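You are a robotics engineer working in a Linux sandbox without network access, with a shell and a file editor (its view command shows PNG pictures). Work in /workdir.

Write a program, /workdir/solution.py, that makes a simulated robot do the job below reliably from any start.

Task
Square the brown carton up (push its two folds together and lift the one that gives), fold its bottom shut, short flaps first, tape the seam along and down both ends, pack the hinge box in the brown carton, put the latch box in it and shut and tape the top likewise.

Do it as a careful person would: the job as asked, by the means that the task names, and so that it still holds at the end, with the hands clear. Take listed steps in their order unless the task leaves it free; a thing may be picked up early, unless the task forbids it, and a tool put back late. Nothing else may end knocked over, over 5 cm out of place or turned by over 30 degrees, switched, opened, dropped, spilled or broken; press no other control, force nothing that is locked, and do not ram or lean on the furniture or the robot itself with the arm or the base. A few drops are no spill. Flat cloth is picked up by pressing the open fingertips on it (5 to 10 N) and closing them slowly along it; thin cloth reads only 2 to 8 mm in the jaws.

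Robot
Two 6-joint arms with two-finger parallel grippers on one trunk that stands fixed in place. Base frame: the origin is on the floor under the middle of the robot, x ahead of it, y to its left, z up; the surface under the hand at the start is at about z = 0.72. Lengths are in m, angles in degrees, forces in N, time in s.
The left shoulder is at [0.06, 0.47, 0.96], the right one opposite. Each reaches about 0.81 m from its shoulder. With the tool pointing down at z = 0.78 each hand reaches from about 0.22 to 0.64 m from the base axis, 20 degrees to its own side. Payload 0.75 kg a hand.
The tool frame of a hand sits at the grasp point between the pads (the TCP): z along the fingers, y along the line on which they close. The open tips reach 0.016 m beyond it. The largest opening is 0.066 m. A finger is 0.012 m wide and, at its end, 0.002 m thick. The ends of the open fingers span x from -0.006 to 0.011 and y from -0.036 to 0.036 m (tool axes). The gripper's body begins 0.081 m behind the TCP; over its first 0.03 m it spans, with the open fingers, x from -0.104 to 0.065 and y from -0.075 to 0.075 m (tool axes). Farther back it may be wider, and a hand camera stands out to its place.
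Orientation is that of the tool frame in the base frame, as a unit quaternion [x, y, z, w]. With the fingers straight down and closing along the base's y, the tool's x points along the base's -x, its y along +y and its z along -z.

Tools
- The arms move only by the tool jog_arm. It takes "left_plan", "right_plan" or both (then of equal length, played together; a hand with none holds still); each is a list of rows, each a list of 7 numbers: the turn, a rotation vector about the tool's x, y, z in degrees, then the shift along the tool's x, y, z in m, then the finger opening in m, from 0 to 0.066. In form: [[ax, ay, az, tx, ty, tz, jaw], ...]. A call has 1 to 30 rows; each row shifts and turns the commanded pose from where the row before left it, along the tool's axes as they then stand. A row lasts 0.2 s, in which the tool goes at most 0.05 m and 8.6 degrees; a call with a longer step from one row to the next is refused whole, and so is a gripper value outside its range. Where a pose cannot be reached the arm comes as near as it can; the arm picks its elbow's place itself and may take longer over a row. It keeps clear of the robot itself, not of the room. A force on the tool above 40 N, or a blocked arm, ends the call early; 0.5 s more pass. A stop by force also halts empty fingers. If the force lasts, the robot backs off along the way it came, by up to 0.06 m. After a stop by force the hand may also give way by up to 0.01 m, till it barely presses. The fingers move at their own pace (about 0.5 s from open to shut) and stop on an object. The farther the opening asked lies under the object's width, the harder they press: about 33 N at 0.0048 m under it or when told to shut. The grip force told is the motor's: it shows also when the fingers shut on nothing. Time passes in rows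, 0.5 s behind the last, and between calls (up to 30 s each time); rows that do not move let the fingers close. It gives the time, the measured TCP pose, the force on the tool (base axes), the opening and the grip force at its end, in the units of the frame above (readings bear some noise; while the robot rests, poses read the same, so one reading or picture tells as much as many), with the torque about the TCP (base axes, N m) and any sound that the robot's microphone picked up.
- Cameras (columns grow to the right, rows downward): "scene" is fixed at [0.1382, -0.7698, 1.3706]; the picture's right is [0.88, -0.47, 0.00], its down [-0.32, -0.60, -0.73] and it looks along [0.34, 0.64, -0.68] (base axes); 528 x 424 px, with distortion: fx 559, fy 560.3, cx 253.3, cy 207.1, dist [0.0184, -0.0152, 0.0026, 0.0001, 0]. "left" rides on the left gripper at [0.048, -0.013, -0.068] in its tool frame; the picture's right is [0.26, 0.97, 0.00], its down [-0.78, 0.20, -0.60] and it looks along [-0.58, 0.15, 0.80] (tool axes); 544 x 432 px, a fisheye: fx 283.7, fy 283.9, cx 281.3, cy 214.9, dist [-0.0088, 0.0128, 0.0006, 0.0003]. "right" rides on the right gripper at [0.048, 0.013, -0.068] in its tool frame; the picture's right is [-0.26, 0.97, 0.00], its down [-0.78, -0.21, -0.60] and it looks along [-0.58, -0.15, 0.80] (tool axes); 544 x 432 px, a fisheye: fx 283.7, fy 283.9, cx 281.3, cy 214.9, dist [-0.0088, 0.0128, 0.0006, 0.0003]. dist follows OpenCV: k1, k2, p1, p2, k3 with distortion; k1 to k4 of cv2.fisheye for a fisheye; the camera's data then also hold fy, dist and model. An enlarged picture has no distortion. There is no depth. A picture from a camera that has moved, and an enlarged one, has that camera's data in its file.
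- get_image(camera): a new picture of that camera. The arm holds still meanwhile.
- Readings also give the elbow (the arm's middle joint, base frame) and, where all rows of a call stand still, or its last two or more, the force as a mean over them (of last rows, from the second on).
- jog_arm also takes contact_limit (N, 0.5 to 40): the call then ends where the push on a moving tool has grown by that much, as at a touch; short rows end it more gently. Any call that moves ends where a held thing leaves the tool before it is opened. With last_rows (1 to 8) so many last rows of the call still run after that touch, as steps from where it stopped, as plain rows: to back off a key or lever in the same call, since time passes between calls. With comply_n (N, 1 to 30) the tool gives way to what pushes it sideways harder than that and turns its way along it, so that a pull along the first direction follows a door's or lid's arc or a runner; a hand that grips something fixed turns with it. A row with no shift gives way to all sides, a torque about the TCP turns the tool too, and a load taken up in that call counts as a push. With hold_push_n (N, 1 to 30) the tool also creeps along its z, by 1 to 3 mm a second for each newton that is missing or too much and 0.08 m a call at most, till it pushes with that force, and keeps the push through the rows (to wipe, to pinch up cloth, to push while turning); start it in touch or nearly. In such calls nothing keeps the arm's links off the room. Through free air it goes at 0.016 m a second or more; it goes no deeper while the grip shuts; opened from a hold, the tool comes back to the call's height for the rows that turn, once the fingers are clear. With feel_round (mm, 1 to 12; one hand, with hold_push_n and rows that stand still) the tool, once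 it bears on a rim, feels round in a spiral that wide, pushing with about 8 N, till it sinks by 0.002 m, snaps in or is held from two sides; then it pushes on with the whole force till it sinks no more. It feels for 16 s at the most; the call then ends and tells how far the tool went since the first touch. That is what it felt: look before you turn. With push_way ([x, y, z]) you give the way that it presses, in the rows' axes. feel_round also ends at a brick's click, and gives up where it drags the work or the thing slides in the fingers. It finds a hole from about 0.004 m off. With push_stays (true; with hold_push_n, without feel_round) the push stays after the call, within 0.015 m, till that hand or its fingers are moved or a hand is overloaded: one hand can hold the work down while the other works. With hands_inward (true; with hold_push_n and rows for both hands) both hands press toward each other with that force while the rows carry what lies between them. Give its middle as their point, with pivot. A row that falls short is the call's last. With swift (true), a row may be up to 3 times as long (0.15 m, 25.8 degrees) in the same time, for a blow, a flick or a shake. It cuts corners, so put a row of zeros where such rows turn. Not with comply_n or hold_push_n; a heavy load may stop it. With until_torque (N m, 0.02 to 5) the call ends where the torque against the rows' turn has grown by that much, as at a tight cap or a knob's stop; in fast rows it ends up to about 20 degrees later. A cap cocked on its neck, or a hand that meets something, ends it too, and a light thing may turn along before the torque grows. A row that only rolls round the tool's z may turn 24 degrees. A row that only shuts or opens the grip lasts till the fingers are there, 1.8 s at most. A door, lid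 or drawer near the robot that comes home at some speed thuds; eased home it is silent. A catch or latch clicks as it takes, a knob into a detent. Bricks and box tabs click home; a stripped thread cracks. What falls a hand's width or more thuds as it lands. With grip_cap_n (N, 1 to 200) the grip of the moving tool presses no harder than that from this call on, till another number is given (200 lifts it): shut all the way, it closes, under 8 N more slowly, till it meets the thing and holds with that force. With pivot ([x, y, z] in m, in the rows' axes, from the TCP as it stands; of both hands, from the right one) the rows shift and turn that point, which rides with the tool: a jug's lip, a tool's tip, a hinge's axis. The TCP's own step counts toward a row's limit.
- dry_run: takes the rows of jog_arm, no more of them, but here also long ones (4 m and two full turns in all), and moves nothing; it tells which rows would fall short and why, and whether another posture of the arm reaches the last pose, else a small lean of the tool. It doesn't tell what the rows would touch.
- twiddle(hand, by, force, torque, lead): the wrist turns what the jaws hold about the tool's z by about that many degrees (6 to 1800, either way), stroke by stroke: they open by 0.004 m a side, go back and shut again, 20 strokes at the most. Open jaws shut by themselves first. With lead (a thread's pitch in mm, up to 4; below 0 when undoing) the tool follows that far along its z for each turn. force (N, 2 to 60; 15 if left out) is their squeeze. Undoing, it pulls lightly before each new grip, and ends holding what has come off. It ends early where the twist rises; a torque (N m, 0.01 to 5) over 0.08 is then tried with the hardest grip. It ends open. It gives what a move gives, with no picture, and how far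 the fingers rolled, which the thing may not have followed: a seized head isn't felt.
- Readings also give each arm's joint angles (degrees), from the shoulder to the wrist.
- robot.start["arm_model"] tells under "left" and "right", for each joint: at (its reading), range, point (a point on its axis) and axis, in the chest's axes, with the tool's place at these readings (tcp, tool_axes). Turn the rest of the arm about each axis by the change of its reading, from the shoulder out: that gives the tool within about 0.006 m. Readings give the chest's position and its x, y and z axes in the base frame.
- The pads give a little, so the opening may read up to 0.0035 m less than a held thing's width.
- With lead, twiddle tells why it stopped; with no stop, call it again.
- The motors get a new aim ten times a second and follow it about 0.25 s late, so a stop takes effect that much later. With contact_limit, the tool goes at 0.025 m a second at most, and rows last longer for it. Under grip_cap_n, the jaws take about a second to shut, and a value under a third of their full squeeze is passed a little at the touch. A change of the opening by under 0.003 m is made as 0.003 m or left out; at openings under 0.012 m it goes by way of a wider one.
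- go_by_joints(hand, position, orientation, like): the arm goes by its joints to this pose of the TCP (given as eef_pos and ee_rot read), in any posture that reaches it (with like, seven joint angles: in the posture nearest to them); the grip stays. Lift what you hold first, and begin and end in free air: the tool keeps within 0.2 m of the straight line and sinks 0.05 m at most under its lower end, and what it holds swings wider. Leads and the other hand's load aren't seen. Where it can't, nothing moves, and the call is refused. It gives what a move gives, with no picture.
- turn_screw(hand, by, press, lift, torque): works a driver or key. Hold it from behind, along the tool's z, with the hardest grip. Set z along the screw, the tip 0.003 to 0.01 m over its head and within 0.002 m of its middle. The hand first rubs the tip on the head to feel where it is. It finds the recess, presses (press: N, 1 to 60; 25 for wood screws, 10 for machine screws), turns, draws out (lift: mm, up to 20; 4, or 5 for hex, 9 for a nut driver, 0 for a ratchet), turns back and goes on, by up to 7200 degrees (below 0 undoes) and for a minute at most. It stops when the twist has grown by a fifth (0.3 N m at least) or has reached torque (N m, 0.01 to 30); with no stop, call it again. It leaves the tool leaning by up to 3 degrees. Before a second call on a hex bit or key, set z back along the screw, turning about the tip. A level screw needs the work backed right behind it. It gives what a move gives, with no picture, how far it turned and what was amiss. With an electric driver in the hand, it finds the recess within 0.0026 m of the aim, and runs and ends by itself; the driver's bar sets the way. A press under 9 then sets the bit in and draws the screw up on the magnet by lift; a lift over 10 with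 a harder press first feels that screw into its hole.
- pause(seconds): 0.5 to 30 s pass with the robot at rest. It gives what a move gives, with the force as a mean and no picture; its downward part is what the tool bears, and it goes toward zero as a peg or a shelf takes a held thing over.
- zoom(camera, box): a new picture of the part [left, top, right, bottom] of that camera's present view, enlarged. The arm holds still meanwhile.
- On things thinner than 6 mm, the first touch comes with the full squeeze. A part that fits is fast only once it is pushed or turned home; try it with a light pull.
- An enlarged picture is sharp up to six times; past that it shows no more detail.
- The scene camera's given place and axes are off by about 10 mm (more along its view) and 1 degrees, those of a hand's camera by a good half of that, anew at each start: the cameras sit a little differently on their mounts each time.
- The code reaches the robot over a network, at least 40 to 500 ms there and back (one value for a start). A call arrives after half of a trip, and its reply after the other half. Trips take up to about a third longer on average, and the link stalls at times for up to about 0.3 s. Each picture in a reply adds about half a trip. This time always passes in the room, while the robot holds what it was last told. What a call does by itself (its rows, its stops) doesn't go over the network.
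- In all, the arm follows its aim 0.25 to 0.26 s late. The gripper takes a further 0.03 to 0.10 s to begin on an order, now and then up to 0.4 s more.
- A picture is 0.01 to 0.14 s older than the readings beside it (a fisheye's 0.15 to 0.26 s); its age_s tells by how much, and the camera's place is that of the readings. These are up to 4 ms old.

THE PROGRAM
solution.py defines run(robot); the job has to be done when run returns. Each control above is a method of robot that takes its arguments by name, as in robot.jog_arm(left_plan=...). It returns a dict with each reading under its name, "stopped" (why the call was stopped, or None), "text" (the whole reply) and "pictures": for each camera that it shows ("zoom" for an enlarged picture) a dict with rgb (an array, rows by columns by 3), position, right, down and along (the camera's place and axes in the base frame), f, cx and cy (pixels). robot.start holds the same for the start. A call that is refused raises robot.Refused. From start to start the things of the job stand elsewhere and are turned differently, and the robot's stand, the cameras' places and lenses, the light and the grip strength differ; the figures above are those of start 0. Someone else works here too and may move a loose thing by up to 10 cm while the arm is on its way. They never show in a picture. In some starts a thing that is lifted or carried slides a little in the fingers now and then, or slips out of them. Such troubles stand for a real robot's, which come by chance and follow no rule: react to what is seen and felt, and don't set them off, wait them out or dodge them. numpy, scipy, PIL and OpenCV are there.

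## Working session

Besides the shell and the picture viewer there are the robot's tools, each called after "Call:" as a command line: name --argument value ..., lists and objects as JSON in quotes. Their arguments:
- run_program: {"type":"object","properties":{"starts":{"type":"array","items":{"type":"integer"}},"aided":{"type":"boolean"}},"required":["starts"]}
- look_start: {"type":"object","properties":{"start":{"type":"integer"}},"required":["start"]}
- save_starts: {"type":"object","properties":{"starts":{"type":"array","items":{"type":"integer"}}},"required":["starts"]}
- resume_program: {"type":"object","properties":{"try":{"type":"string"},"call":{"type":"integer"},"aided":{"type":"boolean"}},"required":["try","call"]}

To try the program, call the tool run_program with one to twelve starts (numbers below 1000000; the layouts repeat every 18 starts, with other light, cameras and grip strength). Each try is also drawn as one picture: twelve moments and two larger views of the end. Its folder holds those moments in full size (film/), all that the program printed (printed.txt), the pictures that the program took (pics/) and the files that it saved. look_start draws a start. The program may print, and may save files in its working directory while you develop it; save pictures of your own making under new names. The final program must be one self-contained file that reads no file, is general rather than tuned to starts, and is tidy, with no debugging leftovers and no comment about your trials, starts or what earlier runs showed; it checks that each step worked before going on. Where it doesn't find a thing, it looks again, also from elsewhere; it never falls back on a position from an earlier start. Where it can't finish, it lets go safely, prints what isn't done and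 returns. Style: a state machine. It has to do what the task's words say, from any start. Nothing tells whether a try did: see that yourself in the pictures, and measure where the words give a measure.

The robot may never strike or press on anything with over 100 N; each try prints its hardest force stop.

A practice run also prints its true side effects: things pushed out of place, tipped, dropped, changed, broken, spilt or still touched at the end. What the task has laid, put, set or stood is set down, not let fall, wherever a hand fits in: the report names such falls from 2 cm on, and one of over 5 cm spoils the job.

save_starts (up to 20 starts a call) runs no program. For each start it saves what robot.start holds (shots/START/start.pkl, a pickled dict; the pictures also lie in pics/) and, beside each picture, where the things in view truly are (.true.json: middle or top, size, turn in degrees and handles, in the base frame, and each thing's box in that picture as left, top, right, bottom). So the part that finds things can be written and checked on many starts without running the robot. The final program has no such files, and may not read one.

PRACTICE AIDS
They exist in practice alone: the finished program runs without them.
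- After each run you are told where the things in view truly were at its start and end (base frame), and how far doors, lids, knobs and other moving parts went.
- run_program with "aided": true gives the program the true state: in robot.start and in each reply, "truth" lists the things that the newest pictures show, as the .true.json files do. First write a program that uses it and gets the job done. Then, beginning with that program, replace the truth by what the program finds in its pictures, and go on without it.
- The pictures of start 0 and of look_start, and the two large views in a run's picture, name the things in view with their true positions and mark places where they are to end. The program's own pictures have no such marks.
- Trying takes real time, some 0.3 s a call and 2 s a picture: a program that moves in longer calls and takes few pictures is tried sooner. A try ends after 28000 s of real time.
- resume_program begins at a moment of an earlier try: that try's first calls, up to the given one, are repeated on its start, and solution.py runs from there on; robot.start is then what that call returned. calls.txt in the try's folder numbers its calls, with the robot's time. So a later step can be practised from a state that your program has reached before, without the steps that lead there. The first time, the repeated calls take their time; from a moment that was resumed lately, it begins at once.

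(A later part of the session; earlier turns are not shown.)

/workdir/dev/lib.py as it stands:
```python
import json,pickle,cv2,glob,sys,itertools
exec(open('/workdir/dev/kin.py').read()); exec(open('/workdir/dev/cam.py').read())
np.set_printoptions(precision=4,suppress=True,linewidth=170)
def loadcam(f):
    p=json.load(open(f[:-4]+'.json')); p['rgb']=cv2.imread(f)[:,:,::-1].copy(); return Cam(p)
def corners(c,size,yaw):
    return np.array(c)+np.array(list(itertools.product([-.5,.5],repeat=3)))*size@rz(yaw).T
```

```bash
cd /workdir/fin; ls old; grep -n -A12 "def gun_frame" old/m4*.py; cat x5.py; cat sim.py; cat lib.py V.py L.sh
```

```text
dev1.py
m1_geom.py
m2_arms.py
m3_view.py
m4_shape.py
m5_fit.py
m6_views.py
m7_hands.py
m8_skills.py
m9_job.py
73:def gun_frame(place):
74-    return raised(on_table(place), 0.029)
75-
76-
77-@dataclass(frozen=True)
78-class Thing:
79-    """Something that lies on the table, and looks the same again when turned by its period."""
80-    name: str
81-    colour: str
82-    size: tuple
83-    period: int = 180
84-
85-    def parts(self, frame):
def tape(self):
    arms=self.arms; self.rest('right'); n='red tape gun'
    for gx,gz in CFG['variants']:
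        grip=at([gx, -0.017, gz], ry(-45) @ DOWN @ rz(180), (0,0,0)) 
        self.find(GUN); place=self.places[GUN]
        take_gun(arms,place,grip); arms.picture('right'); F=D.last.get('right_grasp_force')
        arms['right'].weight = (GUN_WEIGHT * UP, apply(inverse(grip), [0.02, 0, 0]))
        there=gun_frame(place)@grip; o=[]
        def note(): 
            t=D.truth[n]; o.append('%s t%s'%((apply(inverse(arms['right'].pose)@D.G,np.array(t['centre']))*1e3).round().astype(int),t['tilt']))
        note(); arms.move({'right':[raised(there,0.02)]},step=0.005); note()
        arms.move({'right':[raised(there,0.045)]},step=0.015); arms.pause(4); note(); arms.picture('right')
        for i in range(3): arms.move({'right':[raised(there,0.075),raised(there,0.045)]},step=0.03)
        note(); log('V',gx,gz,'F',F,*o)
        arms.move({'right':[there]},step=0.004); arms['right'].weight=(NO_FORCE,TIP); arms.move({'right':[there]*2}); leave_gun(arms,place,grip)
    raise RuntimeError('end')
Job.tape=tape
# kinematic check of the skills: reach, limits, clearance
import pickle,sys,glob,inspect
src=''.join(open(m).read() for m in sorted(glob.glob('/workdir/fin/m[0-9]_*.py'))); exec(compile(src,'sol','exec'))
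exec(open('/workdir/fin/geo.py').read().replace('from lib import *',''))
np.set_printoptions(precision=3,suppress=True,linewidth=170)
class Fake:
    class Refused(Exception): pass
    start=pickle.load(open('/workdir/shots/0/start.pkl','rb'))
REC=[]
def call(self,control,**kw): return {'stopped':None}
Arms.call=call; Arms.picture=lambda s,h: None
_row=Arm.row
def row(self,q,push):
    r=_row(self,q,push); self.reading=q.copy()
    fr=[f for f in inspect.stack(0)[1:7] if f.function not in ('swing','settle','move','sweep_flaps','roll','withdraw','<listcomp>')][0]
    REC.append((fr.function+':%d'%fr.lineno,self.hand,q.copy(),self.jaw,any(f.function=='swing' for f in inspect.stack(0)[1:5]))); return r
Arm.row=row
confirm=lambda *a: None; check_grip=lambda *a: None; locate=lambda t,v,about=None: about
def report(name,obst=(),swings=()):
    o=name
    for h in SIDE:
        R=[r for r in REC if r[1]==h]
        if not R: continue
        d=[np.linalg.norm(stretch(h,forward(h,r[2]))) for r in R]; m=[np.minimum(r[2]-LIMITS[:,0],LIMITS[:,1]-r[2]).min() for r in R]; q5=[r[2][4] for r in R]
        P=[apply(forward(h,r[2]),handpts(r[3])) for r in R]
        c=[min(sdbox(p,*b) for b in (PLATE,*obst)) for p in P]
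        sw=[(min(sdbox(p,*b) for b in swings),r[0]) for p,r in zip(P,R) if r[4] and swings] or [(9,'')]
        o+='\n    %s reach %.3f %s | limit %.0f %s | q5 %.0f | clear %.3f %s | swing %.3f %s'%(h[0],max(d),R[np.argmax(d)][0],min(m),R[np.argmin(m)][0],min(q5),min(c),R[np.argmin(c)][0],*min(sw))
    print(o); REC.clear()
LEAF=(pose([0.72,-0.2,0.72],ry(20)),np.array([0.13,0.35,0.28]))
OB=[LEAF,(gun_frame(GUN_PLACE),np.array([0.154,0.063,0.029]))]
BX=[(raised(on_table((0.3,0.33,0)),0.017),np.array([0.058,0.025,0.017])),(raised(on_table((0.54,0.3,0)),0.017),np.array([0.06,0.06,0.017]))]
def trial(name,c,f,ob=OB+BX,after=None):
    job=Job(Fake()); a=job.arms; job.carton=c; globals()['locate_carton']=lambda v,e:e
    for arm in a.arm.values(): arm.reading=REST.copy(); arm.take_stock()
    try:
        job.look(); REC.clear(); f(a,c); report(name,ob,c.shape(c.values)); job.carton=after or c; job.look(); report('  look',ob,job.carton.shape(job.carton.values))
    except StepFailed as e: print(name,'FAILED',e,REC[-1][:3] if REC else ''); REC.clear()
if __name__=='__main__':
    d=np.array(eval(sys.argv[1])); F,T=tuple(FOLD_PLACE+d),tuple(TAPE_PLACE+d*0.6)
    L=Carton(tuple(np.array((0.41,0.045,90))+d),ON_SIDE)
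    trial('square',L,lambda a,c: (setattr(a,'x',0)),after=L)
    trial('stand',L,lambda a,c: turn_over(a,c.place,FOLD_PLACE,(-90,0),(-0.017,0),(-ON_FLAPS,ON_FLAPS)),after=Carton(FOLD_PLACE,ON_FLAPS))
    for H,sp in ((ON_FLAPS,50),(ON_BOTTOM,72)):
        C=Carton(F,H,longs=(24-sp,24-sp)); S=replace(C,shorts=(86,86)); K=replace(S,longs=(53,53))
        trial('spread',Carton(F,H),lambda a,c: spread_longs(a,c.mouth,sp),after=C)
        trial('shorts',C,lambda a,c: fold_shorts(a,c.mouth),after=S)
        trial('longs',S,lambda a,c: fold_longs(a,c.mouth,c.longs),after=K)
        trial('shove',K,lambda a,c: shove(a,c.mouth,TAPE_PLACE),after=replace(K,place=T))
        trial('tape',replace(K,place=T),lambda a,c: (a.swing({'right':[REST]}),lift_gun(a,GUN_PLACE),run_tape(a,c.mouth),lay_gun(a,GUN_PLACE),a.swing({'right':[REST]})),ob=[LEAF]+BX)
    trial('flip',Carton(F,ON_FLAPS,shorts=(90,90),longs=(90,90)),lambda a,c: turn_over(a,c.place,FOLD_PLACE,(0,-180),(0,-0.0145),(-ON_FLAPS,ON_BOTTOM+CARD/2)),after=Carton(FOLD_PLACE,ON_BOTTOM))
    for p in ((0.3,0.33,0),(0.54,0.3,0),(0.54,0.3,45),(0.54,0.3,90),(0.54,0.3,135)):
        trial('pack %s'%(p,),C,lambda a,c: (a.swing({h:[REST] for h in SIDE}),pack_box(a,HINGE_BOX,p,on_table(c.place)@pose([0,-0.005,CARD],rz(-90)))),ob=OB)
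import pickle,sys,glob,json,time
for _m in sorted(glob.glob('/workdir/fin/m[0-9]_*.py')): exec(compile(open(_m).read(),_m,'exec'))
np.set_printoptions(precision=4,suppress=True,linewidth=170)
sys.path.insert(0,'/workdir'); from mont import mont
class Fake:
    class Refused(Exception): pass
    def __init__(s,n): s.start=pickle.load(open(f'/workdir/shots/{n}/start.pkl','rb'))
def startview(n,h):
    a=Arms(Fake(n)); return View(h,a.robot.start['pictures'][h],a[h].reading,a[h].pose,a[h].mount,a[h].gap)
def load(run,tag=None):
    out=[]
    for f in sorted(glob.glob(f'/workdir/runs/{run}/view_*.pkl')):
        d,t,tr=pickle.load(open(f,'rb')); v=View.__new__(View); vars(v).update(d); v.tag=t; v.truth=tr; v.name=f[-7:-4]; v.layers={}
        if tag is None or t in tag: out.append(v)
    return out
def truths(vs):
    t={}
    for v in vs: t.update(v.truth)
    return t

def flat_true(t):
    c=t['brown carton']; return np.r_[apply(pose(c['centre'],rz(c['yaw'])),[0.075,0,0])[:2],c['yaw']+180]
def loadcal(run,tag=None):
    vs=load(run,tag); m,x,G=pickle.load(open(f'/workdir/runs/{run}/cal.pkl','rb')); c=Calibration(m); c.correct(vs,x); return vs,G
def mine(G,t):
    T=G@on_table([*t['centre'][:2],t['yaw']]); return np.array([T[0,3],T[1,3],np.degrees(np.arctan2(T[1,0],T[0,0]))])
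def draw(v,blocks,col=(0,255,0),im=None,crop=None,s=3):
    if im is None: im=cv2.resize(v.rgb[:,:,::-1],None,fx=s,fy=s,interpolation=cv2.INTER_CUBIC)
    o=outline(blocks,v.pose[:3,3],0.004); P=o.points(blocks); U=(v.pixels(P)+0.5)*s-0.5
    for u in U[v.shows(P)]: cv2.circle(im,tuple(map(int,u.round())),1,col,-1)
    if crop:
        c=np.clip((U.min(0)+U.max(0))/2,crop*s,np.array([544,432])*s-crop*s).astype(int); im=im[c[1]-crop*s:c[1]+crop*s,c[0]-crop*s:c[0]+crop*s]
    return im
def mk(d):
    d=dict(d); d.pop('seen',0); d.setdefault('shut',min(d['longs'])>88); return Carton(**d)
def looks(run):
    vs={int(v.name):v for v in load(run)}; out=[]
    for f in sorted(glob.glob(f'/workdir/runs/{run}/look_*.pkl')):
        n=int(f[-7:-4]); e,t=pickle.load(open(f,'rb'))
        if n in vs and n-1 in vs: out.append((n,[vs[n-1],vs[n]],mk(e),t and mk(t)))
    return out
def fmt(c): return 'x %.4f y %.4f h %.1f z %.3f sh %.1f S %.0f %.0f L %.0f %.0f'%(*c.place,c.height,c.shear,*c.shorts,*c.longs)
from lib import *
ims=[]; cols=int(sys.argv[1])
for a in sys.argv[2:]:
    if 'start' in a: vs={int(v.name):v for v in load(a)}; continue
    v=vs[int(a)]; im=v.rgb[:,:,::-1].copy(); cv2.putText(im,v.name+' '+v.hand+' '+v.tag,(60,20),0,0.6,(0,255,255),1); ims.append(im)
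mont(ims,'/tmp/a.png',cols,min(544,1600//cols))
#!/bin/bash
# L.sh START [RUN] : log of a run, shortened
cd /workdir/runs; n=${2:-$(ls -d [0-9]*|tail -1|cut -d_ -f1)}; for d in ${n}_start${1:-*}; do echo "== $d"; grep -v -E '^\s+(File "solution.py", line [0-9]+, in (run|step|move)|~|try: _|job.step|_step|self.state =)' $d/log.txt | grep -v -E '^\s+[~^]+$' | tr -s ' ' | cut -c1-150; done
```

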